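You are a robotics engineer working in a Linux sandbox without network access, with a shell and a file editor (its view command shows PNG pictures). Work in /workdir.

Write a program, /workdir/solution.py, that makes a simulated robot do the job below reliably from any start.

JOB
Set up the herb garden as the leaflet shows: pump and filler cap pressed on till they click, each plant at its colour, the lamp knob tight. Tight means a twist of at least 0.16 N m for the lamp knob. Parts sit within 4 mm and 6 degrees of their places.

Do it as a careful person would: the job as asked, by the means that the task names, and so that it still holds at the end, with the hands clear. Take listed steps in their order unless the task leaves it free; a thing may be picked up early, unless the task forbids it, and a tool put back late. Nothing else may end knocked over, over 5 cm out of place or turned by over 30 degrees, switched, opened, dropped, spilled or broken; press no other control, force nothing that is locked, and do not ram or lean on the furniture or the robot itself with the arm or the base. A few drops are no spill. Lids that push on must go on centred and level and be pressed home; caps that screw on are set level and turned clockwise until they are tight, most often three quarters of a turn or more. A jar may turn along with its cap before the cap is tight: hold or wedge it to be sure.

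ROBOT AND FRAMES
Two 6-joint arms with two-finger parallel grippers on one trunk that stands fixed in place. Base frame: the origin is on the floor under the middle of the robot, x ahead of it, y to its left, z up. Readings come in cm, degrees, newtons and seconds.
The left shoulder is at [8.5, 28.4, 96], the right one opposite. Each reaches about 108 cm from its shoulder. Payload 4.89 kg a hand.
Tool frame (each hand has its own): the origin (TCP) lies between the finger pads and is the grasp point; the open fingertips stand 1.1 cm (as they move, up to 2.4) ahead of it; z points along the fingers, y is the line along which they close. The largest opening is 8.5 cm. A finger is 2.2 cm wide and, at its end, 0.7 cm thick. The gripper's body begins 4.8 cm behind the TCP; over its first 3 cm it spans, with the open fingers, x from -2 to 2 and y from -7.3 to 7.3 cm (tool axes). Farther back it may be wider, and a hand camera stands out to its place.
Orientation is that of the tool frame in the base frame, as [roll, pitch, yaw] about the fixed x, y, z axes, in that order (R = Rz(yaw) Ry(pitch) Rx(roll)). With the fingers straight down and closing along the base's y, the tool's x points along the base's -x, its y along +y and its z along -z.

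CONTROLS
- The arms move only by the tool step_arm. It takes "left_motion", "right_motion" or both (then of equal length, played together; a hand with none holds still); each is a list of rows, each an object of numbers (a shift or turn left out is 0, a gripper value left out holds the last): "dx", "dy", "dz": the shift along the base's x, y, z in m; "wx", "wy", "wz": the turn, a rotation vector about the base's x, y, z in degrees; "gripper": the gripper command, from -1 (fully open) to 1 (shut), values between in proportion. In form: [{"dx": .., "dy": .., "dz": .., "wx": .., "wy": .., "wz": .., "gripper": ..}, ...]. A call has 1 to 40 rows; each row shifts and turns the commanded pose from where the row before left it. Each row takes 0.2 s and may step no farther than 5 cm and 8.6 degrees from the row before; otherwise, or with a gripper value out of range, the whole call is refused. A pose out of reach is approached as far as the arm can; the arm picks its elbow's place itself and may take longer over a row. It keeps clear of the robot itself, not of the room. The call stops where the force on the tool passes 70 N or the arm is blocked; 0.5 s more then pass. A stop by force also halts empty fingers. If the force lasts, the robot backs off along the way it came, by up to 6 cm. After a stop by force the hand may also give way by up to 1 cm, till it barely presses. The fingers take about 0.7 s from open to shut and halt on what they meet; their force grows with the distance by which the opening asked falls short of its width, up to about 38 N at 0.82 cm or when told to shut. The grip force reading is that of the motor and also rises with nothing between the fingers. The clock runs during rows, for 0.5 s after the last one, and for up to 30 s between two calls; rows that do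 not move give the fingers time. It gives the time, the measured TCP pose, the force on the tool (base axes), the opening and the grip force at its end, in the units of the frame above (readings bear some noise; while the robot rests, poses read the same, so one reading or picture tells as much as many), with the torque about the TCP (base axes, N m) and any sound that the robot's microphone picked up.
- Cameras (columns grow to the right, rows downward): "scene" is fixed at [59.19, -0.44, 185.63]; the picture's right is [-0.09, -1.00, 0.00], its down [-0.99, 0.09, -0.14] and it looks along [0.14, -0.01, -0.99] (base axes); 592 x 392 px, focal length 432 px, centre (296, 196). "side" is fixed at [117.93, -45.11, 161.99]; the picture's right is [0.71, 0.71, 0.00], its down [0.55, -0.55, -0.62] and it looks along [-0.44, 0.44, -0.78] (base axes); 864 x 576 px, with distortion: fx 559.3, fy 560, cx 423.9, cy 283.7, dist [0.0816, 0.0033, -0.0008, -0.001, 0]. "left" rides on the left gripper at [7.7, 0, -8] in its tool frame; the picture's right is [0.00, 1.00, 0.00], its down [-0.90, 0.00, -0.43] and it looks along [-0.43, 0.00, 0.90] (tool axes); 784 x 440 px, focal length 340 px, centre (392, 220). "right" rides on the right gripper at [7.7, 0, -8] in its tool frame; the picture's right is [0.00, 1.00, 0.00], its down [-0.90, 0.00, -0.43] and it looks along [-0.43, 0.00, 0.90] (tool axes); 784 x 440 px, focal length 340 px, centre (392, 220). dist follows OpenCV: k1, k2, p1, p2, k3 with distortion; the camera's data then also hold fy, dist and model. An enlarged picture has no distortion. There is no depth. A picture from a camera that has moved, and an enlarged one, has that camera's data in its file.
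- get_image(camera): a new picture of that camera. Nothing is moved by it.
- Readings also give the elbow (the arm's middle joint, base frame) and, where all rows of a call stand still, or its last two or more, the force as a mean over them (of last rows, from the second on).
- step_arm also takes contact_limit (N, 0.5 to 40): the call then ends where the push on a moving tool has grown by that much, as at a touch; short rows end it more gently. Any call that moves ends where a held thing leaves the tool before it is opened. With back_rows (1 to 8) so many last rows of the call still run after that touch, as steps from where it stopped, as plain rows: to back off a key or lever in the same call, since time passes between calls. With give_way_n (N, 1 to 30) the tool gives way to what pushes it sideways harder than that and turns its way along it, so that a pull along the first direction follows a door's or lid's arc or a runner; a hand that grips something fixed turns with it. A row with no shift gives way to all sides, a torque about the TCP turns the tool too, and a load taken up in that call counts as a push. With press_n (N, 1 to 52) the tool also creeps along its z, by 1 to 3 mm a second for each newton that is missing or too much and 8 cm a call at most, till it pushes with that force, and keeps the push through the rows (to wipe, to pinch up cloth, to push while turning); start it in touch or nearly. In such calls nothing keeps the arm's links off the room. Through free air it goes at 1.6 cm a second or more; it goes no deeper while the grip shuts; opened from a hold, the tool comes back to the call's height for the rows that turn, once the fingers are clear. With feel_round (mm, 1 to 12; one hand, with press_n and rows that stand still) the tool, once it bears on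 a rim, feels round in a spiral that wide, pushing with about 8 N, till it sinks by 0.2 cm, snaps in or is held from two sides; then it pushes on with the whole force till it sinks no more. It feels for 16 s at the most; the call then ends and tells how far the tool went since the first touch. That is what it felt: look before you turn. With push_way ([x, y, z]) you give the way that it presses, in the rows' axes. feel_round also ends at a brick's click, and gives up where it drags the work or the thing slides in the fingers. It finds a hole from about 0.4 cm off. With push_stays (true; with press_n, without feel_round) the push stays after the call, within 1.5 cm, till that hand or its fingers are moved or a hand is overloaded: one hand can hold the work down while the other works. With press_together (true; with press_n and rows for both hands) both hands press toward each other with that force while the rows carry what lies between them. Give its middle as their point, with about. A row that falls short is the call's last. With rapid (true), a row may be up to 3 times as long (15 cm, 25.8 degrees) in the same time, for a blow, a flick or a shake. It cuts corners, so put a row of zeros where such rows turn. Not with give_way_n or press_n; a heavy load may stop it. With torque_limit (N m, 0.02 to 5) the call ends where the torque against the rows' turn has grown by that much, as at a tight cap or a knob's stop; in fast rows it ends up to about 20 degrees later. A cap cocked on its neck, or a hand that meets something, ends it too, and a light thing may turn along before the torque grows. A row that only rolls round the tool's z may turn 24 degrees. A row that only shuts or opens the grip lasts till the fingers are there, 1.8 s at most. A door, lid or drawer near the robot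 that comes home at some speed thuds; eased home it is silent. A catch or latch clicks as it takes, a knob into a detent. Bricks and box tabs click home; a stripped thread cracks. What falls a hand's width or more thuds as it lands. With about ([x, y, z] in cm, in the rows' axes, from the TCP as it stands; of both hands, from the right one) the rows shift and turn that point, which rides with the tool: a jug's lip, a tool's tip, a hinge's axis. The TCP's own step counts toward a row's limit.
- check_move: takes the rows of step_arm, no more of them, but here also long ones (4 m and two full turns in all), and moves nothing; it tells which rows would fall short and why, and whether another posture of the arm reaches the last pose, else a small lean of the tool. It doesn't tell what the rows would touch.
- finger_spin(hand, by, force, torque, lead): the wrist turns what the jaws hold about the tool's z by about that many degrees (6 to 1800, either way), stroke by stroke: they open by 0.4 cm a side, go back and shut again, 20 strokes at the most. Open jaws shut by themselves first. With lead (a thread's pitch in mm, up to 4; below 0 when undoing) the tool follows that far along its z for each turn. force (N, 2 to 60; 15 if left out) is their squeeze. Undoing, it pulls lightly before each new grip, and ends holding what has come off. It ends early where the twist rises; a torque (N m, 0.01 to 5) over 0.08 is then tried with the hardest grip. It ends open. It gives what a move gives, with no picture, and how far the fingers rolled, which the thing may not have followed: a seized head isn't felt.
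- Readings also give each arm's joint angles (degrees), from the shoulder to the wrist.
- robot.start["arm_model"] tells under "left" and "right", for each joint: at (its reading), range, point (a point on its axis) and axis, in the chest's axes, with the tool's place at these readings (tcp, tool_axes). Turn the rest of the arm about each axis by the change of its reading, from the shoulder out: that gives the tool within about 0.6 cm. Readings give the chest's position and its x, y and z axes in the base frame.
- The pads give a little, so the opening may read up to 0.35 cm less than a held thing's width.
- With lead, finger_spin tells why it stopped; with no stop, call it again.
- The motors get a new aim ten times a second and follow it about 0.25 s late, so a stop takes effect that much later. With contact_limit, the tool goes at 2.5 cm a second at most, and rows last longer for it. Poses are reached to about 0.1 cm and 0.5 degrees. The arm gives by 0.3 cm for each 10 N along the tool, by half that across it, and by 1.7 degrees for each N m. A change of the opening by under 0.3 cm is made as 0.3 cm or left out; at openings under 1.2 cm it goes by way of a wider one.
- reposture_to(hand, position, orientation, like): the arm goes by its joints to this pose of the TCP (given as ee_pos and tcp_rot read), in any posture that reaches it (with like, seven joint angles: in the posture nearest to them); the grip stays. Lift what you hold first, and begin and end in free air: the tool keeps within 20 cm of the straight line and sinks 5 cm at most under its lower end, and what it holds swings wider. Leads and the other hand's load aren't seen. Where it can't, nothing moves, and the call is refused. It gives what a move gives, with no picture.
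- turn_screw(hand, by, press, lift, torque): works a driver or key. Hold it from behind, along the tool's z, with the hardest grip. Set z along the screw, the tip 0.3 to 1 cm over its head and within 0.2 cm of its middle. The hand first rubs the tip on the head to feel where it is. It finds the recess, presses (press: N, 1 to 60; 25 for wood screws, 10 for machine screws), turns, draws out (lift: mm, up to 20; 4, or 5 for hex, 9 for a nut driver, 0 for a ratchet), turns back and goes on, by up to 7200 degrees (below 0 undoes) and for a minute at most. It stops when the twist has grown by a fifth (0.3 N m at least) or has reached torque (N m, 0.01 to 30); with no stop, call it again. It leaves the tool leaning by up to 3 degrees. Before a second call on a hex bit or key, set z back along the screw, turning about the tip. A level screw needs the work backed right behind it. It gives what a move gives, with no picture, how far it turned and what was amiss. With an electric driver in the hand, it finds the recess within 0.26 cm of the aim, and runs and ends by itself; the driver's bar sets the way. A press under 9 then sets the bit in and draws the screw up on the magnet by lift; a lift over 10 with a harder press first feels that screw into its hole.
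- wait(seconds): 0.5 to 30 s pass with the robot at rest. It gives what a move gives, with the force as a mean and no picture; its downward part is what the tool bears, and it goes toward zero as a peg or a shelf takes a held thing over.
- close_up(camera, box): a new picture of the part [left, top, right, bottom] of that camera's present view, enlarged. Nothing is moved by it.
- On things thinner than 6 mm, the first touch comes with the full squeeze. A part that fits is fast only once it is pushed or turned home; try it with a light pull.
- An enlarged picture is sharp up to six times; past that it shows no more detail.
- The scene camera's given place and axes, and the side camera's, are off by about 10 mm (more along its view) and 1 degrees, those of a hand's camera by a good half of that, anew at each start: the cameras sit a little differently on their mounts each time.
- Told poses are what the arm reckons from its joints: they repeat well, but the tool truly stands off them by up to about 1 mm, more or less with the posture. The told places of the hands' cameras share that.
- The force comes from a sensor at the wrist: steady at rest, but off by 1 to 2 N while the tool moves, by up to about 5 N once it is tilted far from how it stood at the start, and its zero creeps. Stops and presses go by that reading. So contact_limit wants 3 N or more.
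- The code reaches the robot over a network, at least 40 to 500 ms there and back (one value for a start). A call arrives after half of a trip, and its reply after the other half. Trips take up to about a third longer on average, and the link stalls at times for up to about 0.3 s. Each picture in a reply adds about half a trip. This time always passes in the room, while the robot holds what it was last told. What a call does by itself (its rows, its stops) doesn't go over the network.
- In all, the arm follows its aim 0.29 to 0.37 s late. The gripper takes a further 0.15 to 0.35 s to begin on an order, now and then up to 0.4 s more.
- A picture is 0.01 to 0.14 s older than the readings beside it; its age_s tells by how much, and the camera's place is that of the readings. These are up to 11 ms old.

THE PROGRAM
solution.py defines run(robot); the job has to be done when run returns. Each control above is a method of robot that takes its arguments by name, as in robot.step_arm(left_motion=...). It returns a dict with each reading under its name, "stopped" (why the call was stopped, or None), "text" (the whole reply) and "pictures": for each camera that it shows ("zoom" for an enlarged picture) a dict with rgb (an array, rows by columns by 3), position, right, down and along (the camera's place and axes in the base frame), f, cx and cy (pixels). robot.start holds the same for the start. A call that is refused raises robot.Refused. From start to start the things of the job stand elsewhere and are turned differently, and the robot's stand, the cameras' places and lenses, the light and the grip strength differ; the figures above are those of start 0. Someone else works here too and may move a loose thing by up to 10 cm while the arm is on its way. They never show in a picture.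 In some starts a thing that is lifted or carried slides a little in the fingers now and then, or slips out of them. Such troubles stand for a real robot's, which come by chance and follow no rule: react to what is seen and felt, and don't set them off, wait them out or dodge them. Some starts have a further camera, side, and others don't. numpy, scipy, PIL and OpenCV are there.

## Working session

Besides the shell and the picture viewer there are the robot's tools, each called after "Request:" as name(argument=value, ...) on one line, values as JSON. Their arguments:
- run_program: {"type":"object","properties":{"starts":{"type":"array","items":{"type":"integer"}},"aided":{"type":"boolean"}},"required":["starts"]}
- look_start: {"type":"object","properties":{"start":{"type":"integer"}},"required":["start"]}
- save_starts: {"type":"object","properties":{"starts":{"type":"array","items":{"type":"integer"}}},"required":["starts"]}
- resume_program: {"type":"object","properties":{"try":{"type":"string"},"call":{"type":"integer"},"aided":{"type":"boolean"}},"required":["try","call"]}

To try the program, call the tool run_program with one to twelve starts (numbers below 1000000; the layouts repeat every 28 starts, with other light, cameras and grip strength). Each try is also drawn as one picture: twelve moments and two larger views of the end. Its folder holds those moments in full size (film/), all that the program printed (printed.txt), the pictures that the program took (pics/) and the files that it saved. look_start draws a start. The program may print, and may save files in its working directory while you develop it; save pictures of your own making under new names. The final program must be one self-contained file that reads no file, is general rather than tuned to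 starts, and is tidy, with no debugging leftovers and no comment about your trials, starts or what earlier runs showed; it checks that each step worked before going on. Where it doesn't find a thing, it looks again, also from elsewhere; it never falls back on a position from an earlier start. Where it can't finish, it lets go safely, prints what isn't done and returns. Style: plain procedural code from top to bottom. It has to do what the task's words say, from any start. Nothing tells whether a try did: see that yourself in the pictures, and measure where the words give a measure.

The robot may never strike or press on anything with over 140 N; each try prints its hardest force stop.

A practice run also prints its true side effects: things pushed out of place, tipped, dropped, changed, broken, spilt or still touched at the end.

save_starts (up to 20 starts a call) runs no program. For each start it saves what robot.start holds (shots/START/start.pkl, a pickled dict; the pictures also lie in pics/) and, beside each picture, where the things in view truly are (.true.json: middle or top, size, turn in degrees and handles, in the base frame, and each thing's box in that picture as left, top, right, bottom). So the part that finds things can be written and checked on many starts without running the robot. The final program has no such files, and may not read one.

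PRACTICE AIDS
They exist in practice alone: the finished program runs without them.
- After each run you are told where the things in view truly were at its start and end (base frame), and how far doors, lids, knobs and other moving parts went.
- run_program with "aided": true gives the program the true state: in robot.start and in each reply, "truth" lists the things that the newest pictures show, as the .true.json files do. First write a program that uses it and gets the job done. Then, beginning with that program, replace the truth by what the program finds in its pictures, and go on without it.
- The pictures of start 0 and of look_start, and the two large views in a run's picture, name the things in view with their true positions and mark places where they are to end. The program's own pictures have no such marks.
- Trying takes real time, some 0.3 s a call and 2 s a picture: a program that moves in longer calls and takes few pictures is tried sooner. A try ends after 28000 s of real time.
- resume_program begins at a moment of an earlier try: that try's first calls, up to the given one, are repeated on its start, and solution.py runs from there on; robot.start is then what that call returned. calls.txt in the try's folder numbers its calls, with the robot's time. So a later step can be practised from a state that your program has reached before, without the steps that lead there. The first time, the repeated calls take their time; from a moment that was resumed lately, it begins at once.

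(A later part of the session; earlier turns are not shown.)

View /workdir/v/a.png

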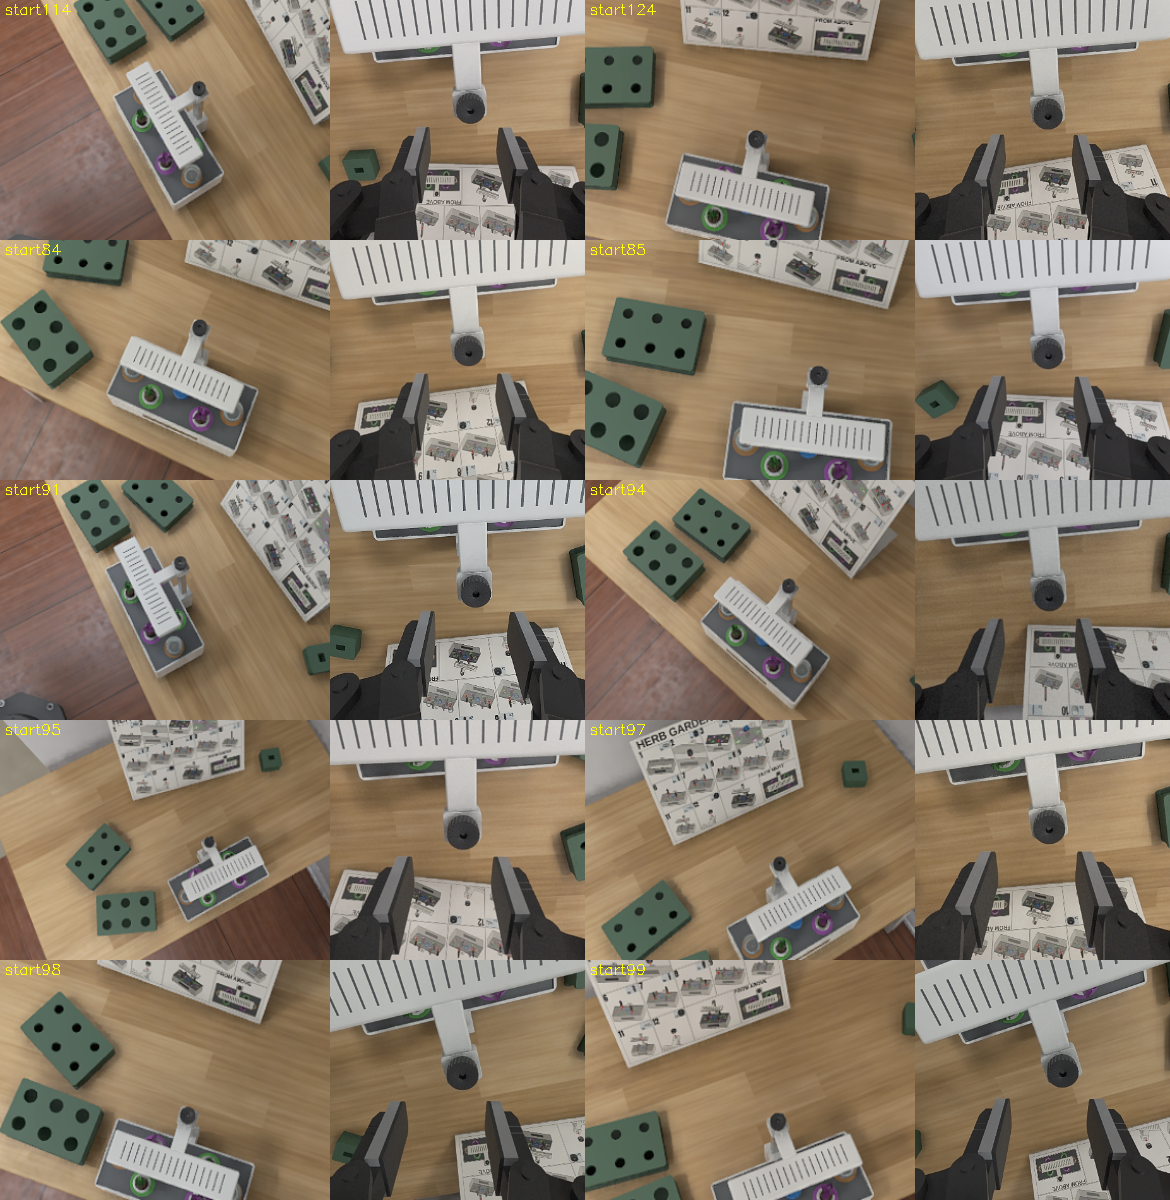

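Request:
run_program(starts=[100,101,102,103,105,106,135,109,138,111])

```text
start 100: the program ran to its end; ended at 2051 s after 399 calls; force stops 0; side effects: none; picture: runs/055_start100/film.png
truly, at the start (base frame, cm): garden tank middle [91.6, 5.8, 78.1], turned -93.0 degrees; planting deck middle [69.9, 0.3, 75.1], turned -93.0 degrees; grow basket middle [71.1, 43.1, 76.9], turned -84.0 degrees; purple basil seedling middle [96.1, 43.3, 78.8], turned -97.0 degrees; grow basket middle [71.7, 36.9, 76.9], turned -84.0 degrees; purple basil seedling middle [88.5, 31.7, 78.8], turned -47.0 degrees; grow basket middle [72.4, 30.8, 76.9], turned -84.0 degrees; rosemary seedling middle [94.7, 31.0, 79.9], turned 3.0 degrees; grow basket middle [77.2, 43.8, 76.9], turned -84.0 degrees; rosemary seedling middle [89.2, 37.9, 79.9], turned 53.0 degrees; grow basket middle [77.9, 37.6, 76.9], turned -84.0 degrees; seed plug middle [89.9, 44.0, 77.2], turned 103.0 degrees; grow basket middle [78.6, 31.5, 76.9], turned -84.0 degrees; seed plug middle [95.4, 37.2, 77.2], turned 153.0 degrees; clear dome middle [92.5, -14.4, 75.8], turned -86.0 degrees; clear dome middle [101.1, -20.0, 75.8], turned -93.0 degrees
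truly, at the end (base frame, cm): garden tank middle [91.6, 5.8, 78.1], turned -93.0 degrees; planting deck middle [69.9, 0.3, 75.1], turned -93.0 degrees; grow basket middle [71.1, 43.1, 76.9], turned -84.0 degrees; purple basil seedling middle [96.1, 43.3, 78.8], turned -97.0 degrees; grow basket middle [71.7, 36.9, 76.9], turned -84.0 degrees; purple basil seedling middle [88.5, 31.7, 78.8], turned -47.0 degrees; grow basket middle [72.4, 30.8, 76.9], turned -84.0 degrees; rosemary seedling middle [94.7, 31.0, 79.9], turned 3.0 degrees; grow basket middle [77.2, 43.8, 76.9], turned -84.0 degrees; rosemary seedling middle [89.2, 37.9, 79.9], turned 53.0 degrees; grow basket middle [77.9, 37.6, 76.9], turned -84.0 degrees; seed plug middle [89.9, 44.0, 77.2], turned 103.0 degrees; grow basket middle [78.6, 31.5, 76.9], turned -84.0 degrees; seed plug middle [95.4, 37.2, 77.2], turned 153.0 degrees; clear dome middle [92.5, -14.4, 75.8], turned -86.0 degrees; clear dome middle [101.1, -20.0, 75.8], turned -93.0 degrees
pump: it slipped out of the fingers
pump: it was not found again
pump: it was not found again
pump: it was not found again
pump: it was not found again
pump: it was not found again
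pump: it was not found again
pump: it was not found again
Stopped: the pump could not be put in its place. Not done: the pump, the deck, bringing the tank within reach, the filler cap, the baskets, the plants, the domes, the post, the lamp, the knob.

start 101: the program ran to its end; ended at 1242 s after 373 calls; force stops 0; side effects: none; picture: runs/055_start101/film.png
truly, at the start (base frame, cm): garden tank middle [88.2, 5.2, 78.1], turned -89.0 degrees; planting deck middle [70.2, 4.3, 75.1], turned -93.0 degrees; grow basket middle [65.8, 39.7, 76.9], turned -84.0 degrees; purple basil seedling middle [92.8, 41.5, 78.8], turned -70.0 degrees; grow basket middle [66.4, 33.5, 76.9], turned -84.0 degrees; purple basil seedling middle [91.2, 27.7, 78.8], turned -20.0 degrees; grow basket middle [67.0, 27.3, 76.9], turned -84.0 degrees; rosemary seedling middle [97.0, 29.8, 79.9], turned 30.0 degrees; grow basket middle [72.0, 40.3, 76.9], turned -84.0 degrees; rosemary seedling middle [89.0, 33.5, 79.9], turned 80.0 degrees; grow basket middle [72.6, 34.1, 76.9], turned -84.0 degrees; seed plug middle [86.9, 39.4, 77.2], turned 130.0 degrees; grow basket middle [73.2, 27.9, 76.9], turned -84.0 degrees; seed plug middle [94.9, 35.7, 77.2], turned -180.0 degrees; clear dome middle [91.2, -18.5, 75.8], turned -68.0 degrees; clear dome middle [102.6, -15.2, 75.8], turned -100.0 degrees
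truly, at the end (base frame, cm): garden tank middle [70.2, 5.4, 78.1], turned -90.0 degrees; planting deck middle [68.6, 5.5, 82.5], turned -90.0 degrees; grow basket middle [65.0, 11.3, 80.5], turned -90.0 degrees; purple basil seedling middle [72.1, 11.4, 82.8], turned 13.0 degrees; grow basket middle [64.9, -0.3, 80.5], turned -35.0 degrees; purple basil seedling middle [64.9, -0.4, 82.8], turned -31.0 degrees; grow basket middle [68.5, -6.0, 80.5], turned -134.0 degrees; rosemary seedling middle [72.0, -0.3, 83.9], turned 39.0 degrees; grow basket middle [68.7, 17.1, 80.5], turned -1.0 degrees; rosemary seedling middle [65.0, 11.4, 83.9], turned 90.0 degrees; grow basket middle [72.2, 11.4, 80.5], turned -41.0 degrees; seed plug middle [68.4, -6.0, 81.2], turned 125.0 degrees; grow basket middle [72.1, -0.3, 80.5], turned -32.0 degrees; seed plug middle [68.6, 17.1, 81.2], turned 174.0 degrees; clear dome middle [68.7, 17.1, 83.8], turned -69.0 degrees; clear dome middle [68.5, -6.0, 83.8], turned -41.0 degrees
basil 2: it slipped out of the fingers
The herb garden is set up.

start 102: the program ran to its end; ended at 1144 s after 368 calls; force stops 0; side effects: none; picture: runs/055_start102/film.png
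truly, at the start (base frame, cm): garden tank middle [88.6, 2.6, 78.1], turned -92.0 degrees; planting deck middle [70.1, 7.4, 75.1], turned -89.0 degrees; grow basket middle [73.0, 45.6, 76.9], turned -96.0 degrees; purple basil seedling middle [97.4, 39.9, 78.8], turned -97.0 degrees; grow basket middle [72.4, 39.5, 76.9], turned -96.0 degrees; purple basil seedling middle [89.6, 28.3, 78.8], turned -47.0 degrees; grow basket middle [71.7, 33.3, 76.9], turned -96.0 degrees; rosemary seedling middle [95.8, 27.6, 79.9], turned 3.0 degrees; grow basket middle [79.2, 45.0, 76.9], turned -96.0 degrees; rosemary seedling middle [90.4, 34.5, 79.9], turned 53.0 degrees; grow basket middle [78.5, 38.8, 76.9], turned -96.0 degrees; seed plug middle [91.2, 40.6, 77.2], turned 103.0 degrees; grow basket middle [77.9, 32.7, 76.9], turned -96.0 degrees; seed plug middle [96.6, 33.7, 77.2], turned 153.0 degrees; clear dome middle [98.9, -17.9, 75.8], turned -102.0 degrees; clear dome middle [93.5, -25.9, 75.8], turned -82.0 degrees
truly, at the end (base frame, cm): garden tank middle [72.2, 2.8, 78.1], turned -91.0 degrees; planting deck middle [70.4, 2.8, 82.5], turned -91.0 degrees; grow basket middle [67.0, 8.7, 80.5], turned -91.0 degrees; purple basil seedling middle [74.1, 8.4, 82.8], turned -16.0 degrees; grow basket middle [66.8, -2.9, 80.5], turned -133.0 degrees; purple basil seedling middle [66.9, -3.0, 82.8], turned -50.0 degrees; grow basket middle [70.2, -8.6, 80.5], turned -46.0 degrees; rosemary seedling middle [73.8, -3.0, 83.9], turned 9.0 degrees; grow basket middle [70.7, 14.3, 80.5], turned -1.0 degrees; rosemary seedling middle [66.9, 8.7, 83.9], turned 59.0 degrees; grow basket middle [74.2, 8.5, 80.5], turned -137.0 degrees; seed plug middle [70.2, -8.6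, 81.2], turned 108.0 degrees; grow basket middle [73.9, -3.1, 80.5], turned -151.0 degrees; seed plug middle [70.6, 14.3, 81.2], turned 159.0 degrees; clear dome middle [70.7, 14.3, 83.8], turned -104.0 degrees; clear dome middle [70.2, -8.7, 83.8], turned -83.0 degrees
deck: the fingers did not close on the deck
The herb garden is set up.

start 103: the program ran to its end; ended at 1045 s after 354 calls; force stops 0; side effects: none; picture: runs/055_start103/film.png
truly, at the start (base frame, cm): garden tank middle [89.6, 5.6, 78.1], turned -84.0 degrees; planting deck middle [70.5, 4.4, 75.1], turned -90.0 degrees; grow basket middle [69.8, 44.3, 76.9], turned -77.0 degrees; purple basil seedling middle [95.7, 42.4, 78.8], turned -73.0 degrees; grow basket middle [71.2, 38.2, 76.9], turned -77.0 degrees; purple basil seedling middle [93.5, 28.7, 78.8], turned -23.0 degrees; grow basket middle [72.7, 32.2, 76.9], turned -77.0 degrees; rosemary seedling middle [99.4, 30.5, 79.9], turned 27.0 degrees; grow basket middle [75.9, 45.7, 76.9], turned -77.0 degrees; rosemary seedling middle [91.7, 34.6, 79.9], turned 77.0 degrees; grow basket middle [77.3, 39.6, 76.9], turned -77.0 degrees; seed plug middle [89.8, 40.5, 77.2], turned 127.0 degrees; grow basket middle [78.7, 33.6, 76.9], turned -77.0 degrees; seed plug middle [97.6, 36.4, 77.2], turned 177.0 degrees; clear dome middle [98.3, -17.1, 75.8], turned -85.0 degrees; clear dome middle [91.9, -18.2, 75.8], turned -82.0 degrees
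truly, at the end (base frame, cm): garden tank middle [73.7, 0.6, 78.1], turned -90.0 degrees; planting deck middle [72.0, 0.6, 82.5], turned -90.0 degrees; grow basket middle [68.5, 6.4, 80.5], turned -74.0 degrees; purple basil seedling middle [75.7, 6.5, 82.8], turned 2.0 degrees; grow basket middle [68.6, -5.2, 80.5], turned -47.0 degrees; purple basil seedling middle [68.6, -5.2, 82.8], turned -43.0 degrees; grow basket middle [72.1, -10.9, 80.5], turned -135.0 degrees; rosemary seedling middle [75.7, -5.2, 83.9], turned 41.0 degrees; grow basket middle [72.1, 12.1, 80.5], turned -164.0 degrees; rosemary seedling middle [68.4, 6.4, 83.9], turned 90.0 degrees; grow basket middle [75.7, 6.4, 80.5], turned -47.0 degrees; seed plug middle [72.2, -10.9, 81.2], turned 125.0 degrees; grow basket middle [75.7, -5.2, 80.5], turned -31.0 degrees; seed plug middle [72.0, 12.1, 81.2], turned 175.0 degrees; clear dome middle [72.1, -10.9, 83.8], turned -72.0 degrees; clear dome middle [72.0, 12.2, 83.8], turned -82.0 degrees
The herb garden is set up.

start 105: the program ran to its end; ended at 1098 s after 353 calls; force stops 0; side effects: none; picture: runs/055_start105/film.png
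truly, at the start (base frame, cm): garden tank middle [92.9, 3.2, 78.1], turned -94.0 degrees; planting deck middle [70.9, 6.8, 75.1], turned -99.0 degrees; grow basket middle [67.1, 42.4, 76.9], turned -94.0 degrees; purple basil seedling middle [93.9, 41.5, 78.8], turned -114.0 degrees; grow basket middle [66.7, 36.2, 76.9], turned -94.0 degrees; purple basil seedling middle [83.1, 32.7, 78.8], turned -64.0 degrees; grow basket middle [66.3, 30.0, 76.9], turned -94.0 degrees; rosemary seedling middle [88.8, 30.2, 79.9], turned -14.0 degrees; grow basket middle [73.3, 42.0, 76.9], turned -94.0 degrees; rosemary seedling middle [85.7, 38.4, 79.9], turned 36.0 degrees; grow basket middle [72.9, 35.8, 76.9], turned -94.0 degrees; seed plug middle [88.2, 44.0, 77.2], turned 86.0 degrees; grow basket middle [72.5, 29.6, 76.9], turned -94.0 degrees; seed plug middle [91.3, 35.8, 77.2], turned 136.0 degrees; clear dome middle [91.8, -18.0, 75.8], turned -81.0 degrees; clear dome middle [94.7, -30.2, 75.8], turned -75.0 degrees
truly, at the end (base frame, cm): garden tank middle [70.6, 5.8, 78.1], turned -99.0 degrees; planting deck middle [69.0, 6.1, 82.5], turned -99.0 degrees; grow basket middle [66.2, 12.4, 80.5], turned -99.0 degrees; purple basil seedling middle [73.2, 11.3, 82.8], turned -172.0 degrees; grow basket middle [64.6, 0.8, 80.5], turned -143.0 degrees; purple basil seedling middle [64.7, 0.8, 82.8], turned -55.0 degrees; grow basket middle [67.3, -5.3, 80.5], turned -54.0 degrees; rosemary seedling middle [71.7, -0.2, 83.9], turned -13.0 degrees; grow basket middle [70.7, 17.4, 80.5], turned -8.0 degrees; rosemary seedling middle [66.2, 12.4, 83.9], turned 36.0 degrees; grow basket middle [73.3, 11.3, 80.5], turned -143.0 degrees; seed plug middle [67.2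, -5.3, 81.2], turned 71.0 degrees; grow basket middle [71.7, -0.2, 80.5], turned -158.0 degrees; seed plug middle [70.7, 17.4, 81.2], turned 137.0 degrees; clear dome middle [67.3, -5.3, 83.8], turned -89.0 degrees; clear dome middle [70.7, 17.4, 83.8], turned -84.0 degrees
The herb garden is set up.

start 106: the program ran to its end; ended at 1067 s after 352 calls; force stops 0; side effects: none; picture: runs/055_start106/film.png
truly, at the start (base frame, cm): garden tank middle [89.1, 3.8, 78.1], turned -84.0 degrees; planting deck middle [69.2, 3.3, 75.1], turned -91.0 degrees; grow basket middle [69.2, 43.0, 76.9], turned -103.0 degrees; purple basil seedling middle [98.1, 39.4, 78.8], turned -121.0 degrees; grow basket middle [67.8, 37.0, 76.9], turned -103.0 degrees; purple basil seedling middle [86.3, 32.0, 78.8], turned -71.0 degrees; grow basket middle [66.4, 31.0, 76.9], turned -103.0 degrees; rosemary seedling middle [91.6, 28.8, 79.9], turned -21.0 degrees; grow basket middle [75.3, 41.6, 76.9], turned -103.0 degrees; rosemary seedling middle [89.5, 37.3, 79.9], turned 29.0 degrees; grow basket middle [73.9, 35.6, 76.9], turned -103.0 degrees; seed plug middle [92.8, 42.6, 77.2], turned 79.0 degrees; grow basket middle [72.5, 29.6, 76.9], turned -103.0 degrees; seed plug middle [94.8, 34.1, 77.2], turned 129.0 degrees; clear dome middle [101.1, -16.6, 75.8], turned -81.0 degrees; clear dome middle [92.9, -20.1, 75.8], turned -113.0 degrees
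truly, at the end (base frame, cm): garden tank middle [71.7, 3.6, 78.1], turned -90.0 degrees; planting deck middle [70.0, 3.7, 82.5], turned -90.0 degrees; grow basket middle [66.4, 9.4, 80.5], turned -105.0 degrees; purple basil seedling middle [73.4, 9.5, 82.8], turned 180.0 degrees; grow basket middle [66.5, -2.3, 80.5], turned -136.0 degrees; purple basil seedling middle [66.4, -2.2, 82.8], turned -28.0 degrees; grow basket middle [70.1, -7.8, 80.5], turned -45.0 degrees; rosemary seedling middle [73.6, -2.2, 83.9], turned -19.0 degrees; grow basket middle [69.9, 15.1, 80.5], turned -16.0 degrees; rosemary seedling middle [66.4, 9.4, 83.9], turned 31.0 degrees; grow basket middle [73.5, 9.5, 80.5], turned -136.0 degrees; seed plug middle [70.1, -7.7, 81.2], turned 80.0 degrees; grow basket middle [73.7, -2.2, 80.5], turned -149.0 degrees; seed plug middle [69.9, 15.2, 81.2], turned 131.0 degrees; clear dome middle [69.9, 15.1, 83.8], turned -111.0 degrees; clear dome middle [70.1, -7.8, 83.8], turned -113.0 degrees
The herb garden is set up.

start 135: the program ran to its end; ended at 1082 s after 353 calls; force stops 0; side effects: none; picture: runs/055_start135/film.png
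truly, at the start (base frame, cm): garden tank middle [89.0, 3.1, 78.1], turned -92.0 degrees; planting deck middle [70.4, 3.4, 75.1], turned -92.0 degrees; grow basket middle [68.8, 39.2, 76.9], turned -88.0 degrees; purple basil seedling middle [91.7, 38.8, 78.8], turned -98.0 degrees; grow basket middle [69.1, 33.0, 76.9], turned -88.0 degrees; purple basil seedling middle [83.8, 27.4, 78.8], turned -48.0 degrees; grow basket middle [69.3, 26.8, 76.9], turned -88.0 degrees; rosemary seedling middle [90.0, 26.5, 79.9], turned 2.0 degrees; grow basket middle [75.0, 39.4, 76.9], turned -88.0 degrees; rosemary seedling middle [84.7, 33.5, 79.9], turned 52.0 degrees; grow basket middle [75.2, 33.2, 76.9], turned -88.0 degrees; seed plug middle [85.5, 39.6, 77.2], turned 102.0 degrees; grow basket middle [75.5, 27.0, 76.9], turned -88.0 degrees; seed plug middle [90.8, 32.6, 77.2], turned 152.0 degrees; clear dome middle [97.1, -18.1, 75.8], turned -87.0 degrees; clear dome middle [97.6, -26.4, 75.8], turned -98.0 degrees
truly, at the end (base frame, cm): garden tank middle [73.3, 1.3, 78.1], turned -90.0 degrees; planting deck middle [71.6, 1.3, 82.5], turned -90.0 degrees; grow basket middle [68.0, 7.1, 80.5], turned -90.0 degrees; purple basil seedling middle [75.2, 7.1, 82.8], turned 1.0 degrees; grow basket middle [68.1, -4.6, 80.5], turned -26.0 degrees; purple basil seedling middle [68.2, -4.6, 82.8], turned -44.0 degrees; grow basket middle [71.7, -10.1, 80.5], turned -135.0 degrees; rosemary seedling middle [75.2, -4.5, 83.9], turned 11.0 degrees; grow basket middle [71.7, 12.8, 80.5], turned -180.0 degrees; rosemary seedling middle [67.9, 7.1, 83.9], turned 60.0 degrees; grow basket middle [75.3, 7.1, 80.5], turned -45.0 degrees; seed plug middle [71.6, -10.1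, 81.2], turned 95.0 degrees; grow basket middle [75.3, -4.5, 80.5], turned -45.0 degrees; seed plug middle [71.7, 12.8, 81.2], turned 145.0 degrees; clear dome middle [71.7, -10.1, 83.8], turned -88.0 degrees; clear dome middle [71.6, 12.9, 83.8], turned -99.0 degrees
The herb garden is set up.

start 109: the program ran to its end; ended at 1095 s after 356 calls; force stops 0; side effects: none; picture: runs/055_start109/film.png
truly, at the start (base frame, cm): garden tank middle [89.7, 4.6, 78.1], turned -84.0 degrees; planting deck middle [69.5, 3.4, 75.1], turned -90.0 degrees; grow basket middle [67.4, 44.0, 76.9], turned -88.0 degrees; purple basil seedling middle [95.5, 42.6, 78.8], turned -110.0 degrees; grow basket middle [67.6, 37.9, 76.9], turned -88.0 degrees; purple basil seedling middle [85.5, 33.0, 78.8], turned -60.0 degrees; grow basket middle [67.8, 31.7, 76.9], turned -88.0 degrees; rosemary seedling middle [91.3, 30.9, 79.9], turned -10.0 degrees; grow basket middle [73.6, 44.2, 76.9], turned -88.0 degrees; rosemary seedling middle [87.6, 38.8, 79.9], turned 40.0 degrees; grow basket middle [73.8, 38.0, 76.9], turned -88.0 degrees; seed plug middle [89.7, 44.7, 77.2], turned 90.0 degrees; grow basket middle [74.0, 31.8, 76.9], turned -88.0 degrees; seed plug middle [93.4, 36.7, 77.2], turned 140.0 degrees; clear dome middle [96.8, -17.9, 75.8], turned -90.0 degrees; clear dome middle [94.6, -28.5, 75.8], turned -108.0 degrees
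truly, at the end (base frame, cm): garden tank middle [70.8, 4.2, 78.1], turned -89.0 degrees; planting deck middle [69.1, 4.3, 82.5], turned -89.0 degrees; grow basket middle [65.4, 10.0, 80.5], turned -89.0 degrees; purple basil seedling middle [72.6, 10.1, 82.8], turned -172.0 degrees; grow basket middle [65.7, -1.6, 80.5], turned -46.0 degrees; purple basil seedling middle [65.6, -1.6, 82.8], turned -30.0 degrees; grow basket middle [69.3, -7.1, 80.5], turned -134.0 degrees; rosemary seedling middle [72.6, -1.4, 83.9], turned -19.0 degrees; grow basket middle [68.9, 15.8, 80.5], turned 1.0 degrees; rosemary seedling middle [65.4, 10.0, 83.9], turned 31.0 degrees; grow basket middle [72.7, 10.1, 80.5], turned -44.0 degrees; seed plug middle [69.4, -7.2, 81.2], turned 96.0 degrees; grow basket middle [72.7, -1.4, 80.5], turned -29.0 degrees; seed plug middle [68.8, 15.8, 81.2], turned 146.0 degrees; clear dome middle [69.3, -7.1, 83.8], turned -89.0 degrees; clear dome middle [68.9, 15.8, 83.8], turned -107.0 degrees
The herb garden is set up.

start 138: the program ran to its end; ended at 1161 s after 372 calls; force stops 0; side effects: none; picture: runs/055_start138/film.png
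truly, at the start (base frame, cm): garden tank middle [90.7, 5.1, 78.1], turned -83.0 degrees; planting deck middle [71.9, 1.0, 75.1], turned -90.0 degrees; grow basket middle [65.3, 37.0, 76.9], turned -86.0 degrees; purple basil seedling middle [92.7, 40.8, 78.8], turned -88.0 degrees; grow basket middle [65.7, 30.8, 76.9], turned -86.0 degrees; purple basil seedling middle [87.0, 28.1, 78.8], turned -38.0 degrees; grow basket middle [66.1, 24.6, 76.9], turned -86.0 degrees; rosemary seedling middle [93.2, 28.4, 79.9], turned 12.0 degrees; grow basket middle [71.5, 37.4, 76.9], turned -86.0 degrees; rosemary seedling middle [86.8, 34.3, 79.9], turned 62.0 degrees; grow basket middle [71.9, 31.2, 76.9], turned -86.0 degrees; seed plug middle [86.5, 40.5, 77.2], turned 112.0 degrees; grow basket middle [72.3, 25.0, 76.9], turned -86.0 degrees; seed plug middle [93.0, 34.6, 77.2], turned 162.0 degrees; clear dome middle [101.2, -16.3, 75.8], turned -76.0 degrees; clear dome middle [95.9, -25.3, 75.8], turned -116.0 degrees
truly, at the end (base frame, cm): garden tank middle [75.1, -1.7, 78.1], turned -90.0 degrees; planting deck middle [73.5, -1.7, 82.5], turned -90.0 degrees; grow basket middle [69.8, 4.1, 80.5], turned -90.0 degrees; purple basil seedling middle [77.0, 4.0, 82.8], turned -9.0 degrees; grow basket middle [70.0, -7.6, 80.5], turned -46.0 degrees; purple basil seedling middle [69.9, -7.7, 82.8], turned -30.0 degrees; grow basket middle [73.5, -13.3, 80.5], turned -134.0 degrees; rosemary seedling middle [77.1, -7.5, 83.9], turned 11.0 degrees; grow basket middle [73.4, 9.7, 80.5], turned -172.0 degrees; rosemary seedling middle [69.8, 4.1, 83.9], turned 61.0 degrees; grow basket middle [77.1, 4.1, 80.5], turned -46.0 degrees; seed plug middle [73.6,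 -13.3, 81.2], turned 108.0 degrees; grow basket middle [77.1, -7.5, 80.5], turned -37.0 degrees; seed plug middle [73.3, 9.6, 81.2], turned 153.0 degrees; clear dome middle [73.6, -13.3, 83.8], turned -91.0 degrees; clear dome middle [73.4, 9.7, 83.8], turned -108.0 degrees
deck: it slipped out of the fingers
The herb garden is set up.

start 111: the program ran to its end; ended at 1050 s after 357 calls; force stops 0; side effects: none; picture: runs/055_start111/film.png
truly, at the start (base frame, cm): garden tank middle [91.4, 4.6, 78.1], turned -99.0 degrees; planting deck middle [71.7, 5.6, 75.1], turned -91.0 degrees; grow basket middle [68.7, 43.0, 76.9], turned -91.0 degrees; purple basil seedling middle [91.3, 40.8, 78.8], turned -92.0 degrees; grow basket middle [68.6, 36.8, 76.9], turned -91.0 degrees; purple basil seedling middle [84.6, 28.7, 78.8], turned -42.0 degrees; grow basket middle [68.5, 30.6, 76.9], turned -91.0 degrees; rosemary seedling middle [90.8, 28.4, 79.9], turned 8.0 degrees; grow basket middle [74.9, 42.9, 76.9], turned -91.0 degrees; rosemary seedling middle [84.8, 34.8, 79.9], turned 58.0 degrees; grow basket middle [74.8, 36.7, 76.9], turned -91.0 degrees; seed plug middle [85.1, 41.0, 77.2], turned 108.0 degrees; grow basket middle [74.7, 30.5, 76.9], turned -91.0 degrees; seed plug middle [91.0, 34.6, 77.2], turned 158.0 degrees; clear dome middle [94.6, -17.8, 75.8], turned -64.0 degrees; clear dome middle [94.2, -25.7, 75.8], turned -85.0 degrees
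truly, at the end (base frame, cm): garden tank middle [71.1, 5.2, 78.1], turned -91.0 degrees; planting deck middle [69.4, 5.2, 82.5], turned -90.0 degrees; grow basket middle [65.9, 11.0, 80.5], turned -90.0 degrees; purple basil seedling middle [73.1, 11.0, 82.8], turned -1.0 degrees; grow basket middle [65.9, -0.7, 80.5], turned -132.0 degrees; purple basil seedling middle [65.9, -0.7, 82.8], turned -47.0 degrees; grow basket middle [69.4, -6.2, 80.5], turned -46.0 degrees; rosemary seedling middle [73.0, -0.6, 83.9], turned 10.0 degrees; grow basket middle [69.5, 16.8, 80.5], turned 178.0 degrees; rosemary seedling middle [65.8, 11.0, 83.9], turned 59.0 degrees; grow basket middle [73.2, 11.0, 80.5], turned -135.0 degrees; seed plug middle [69.4, -6.2, 81.2], turned 109.0 degrees; grow basket middle [73.0, -0.6, 80.5], turned -150.0 degrees; seed plug middle [69.6, 16.7, 81.2], turned 158.0 degrees; clear dome middle [69.4, -6.2, 83.8], turned -64.0 degrees; clear dome middle [69.5, 16.8, 83.8], turned -85.0 degrees
The herb garden is set up.
```

View /workdir/runs/055_start100/film.png

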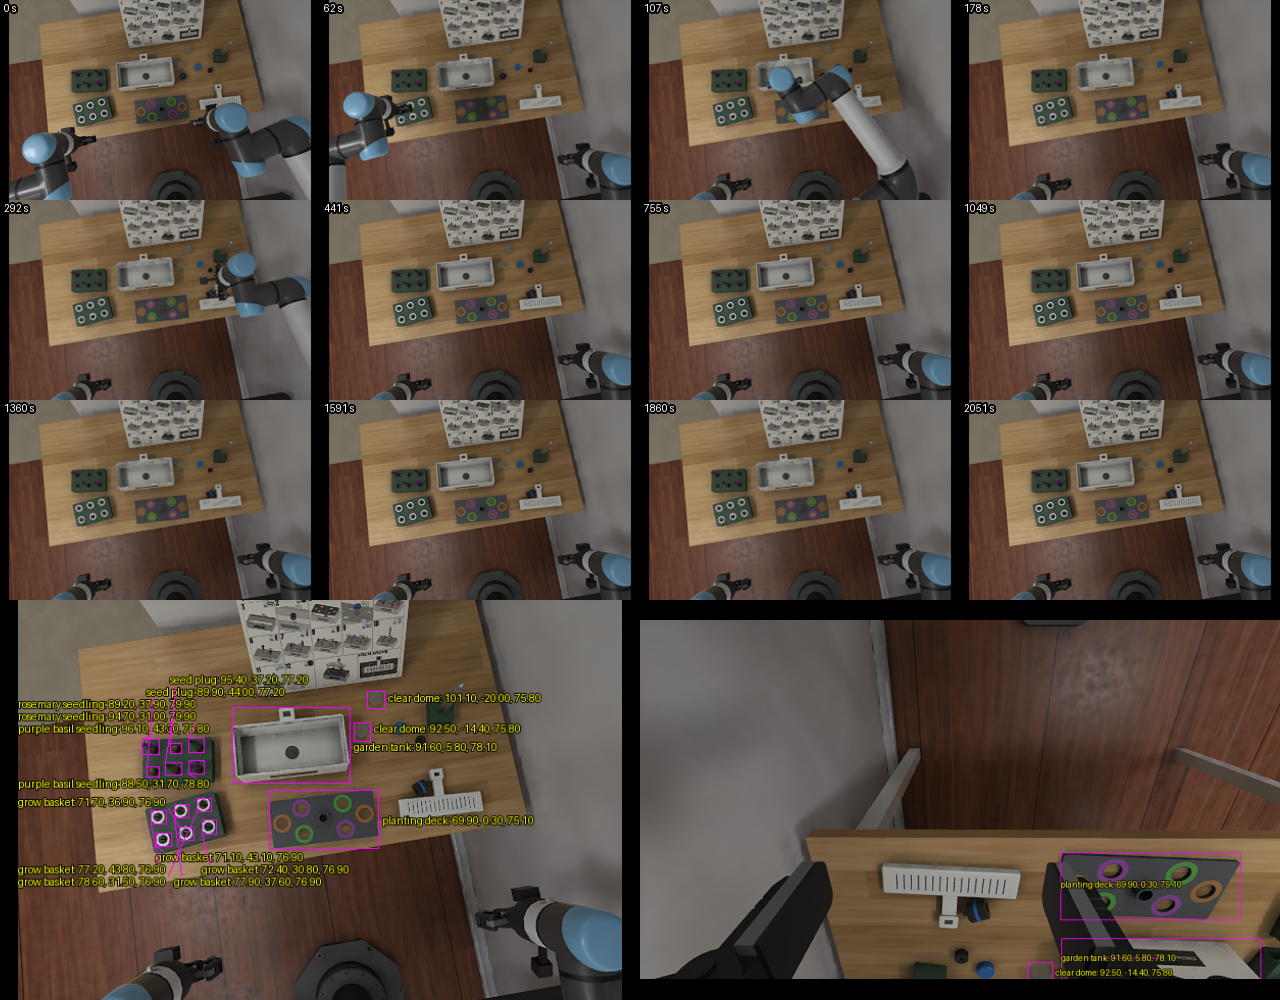

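```bash
cd /workdir && head -60 runs/055_start100/calls.txt | cut -c1-170; ls runs/055_start100/pics | head -60; wc -l src/*.py solution.py
```

```text
1 1.0 s step_arm
2 1.9 s step_arm
3 3.8 s step_arm
4 6.2 s step_arm
5 6.3 s get_image
6 39.9 s step_arm
7 40.0 s get_image
8 43.4 s step_arm
9 43.5 s get_image
10 46.9 s step_arm
11 47.0 s get_image
12 50.0 s step_arm
13 50.1 s get_image
14 55.0 s step_arm
15 55.1 s get_image
16 58.1 s step_arm
17 58.3 s get_image
18 62.2 s step_arm
19 62.4 s get_image
20 65.4 s step_arm
21 65.6 s get_image
22 68.8 s step_arm
23 68.9 s get_image
24 73.6 s step_arm
25 77.0 s step_arm
26 77.1 s get_image
27 80.6 s step_arm
28 80.7 s get_image
29 84.1 s step_arm
30 84.2 s get_image
31 87.2 s step_arm
32 87.3 s get_image
33 92.2 s step_arm
34 92.3 s get_image
35 95.4 s step_arm
36 95.5 s get_image
37 99.2 s step_arm
38 99.4 s get_image
39 102.8 s step_arm
40 102.9 s get_image
41 106.8 s step_arm
42 106.9 s get_image
43 109.4 s step_arm
44 112.4 s step_arm
45 112.5 s get_image
46 114.9 s step_arm
47 119.5 s step_arm
48 121.0 s step_arm
49 122.1 s step_arm
50 123.8 s step_arm
51 125.1 s step_arm
52 127.4 s step_arm
53 129.1 s step_arm
54 134.7 s step_arm
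55 134.8 s get_image
56 139.4 s step_arm
57 139.6 s get_image
58 144.3 s step_arm
59 144.4 s get_image
60 178.2 s step_arm
000_left.json
000_left.png
000_right.json
000_right.png
000_scene.json
000_scene.png
000_side.json
000_side.png
006_scene.json
006_scene.png
009_left.json
009_left.png
011_left.json
011_left.png
014_left.json
014_left.png
016_left.json
016_left.png
019_left.json
019_left.png
021_left.json
021_left.png
024_left.json
024_left.png
026_left.json
026_left.png
029_left.json
029_left.png
033_right.json
033_right.png
035_right.json
035_right.png
038_right.json
038_right.png
040_right.json
040_right.png
043_right.json
043_right.png
045_right.json
045_right.png
048_right.json
048_right.png
050_right.json
050_right.png
053_right.json
053_right.png
057_right.json
057_right.png
070_right.json
070_right.png
072_right.json
072_right.png
075_right.json
075_right.png
078_scene.json
078_scene.png
080_left.json
080_left.png
083_left.json
083_left.png
   221 src/a_shapes.py
   246 src/b_vision.py
   205 src/c_motion.py
   308 src/d_find.py
   409 src/e_handle.py
   190 src/f_steps.py
  1579 solution.py
  3158 total
```

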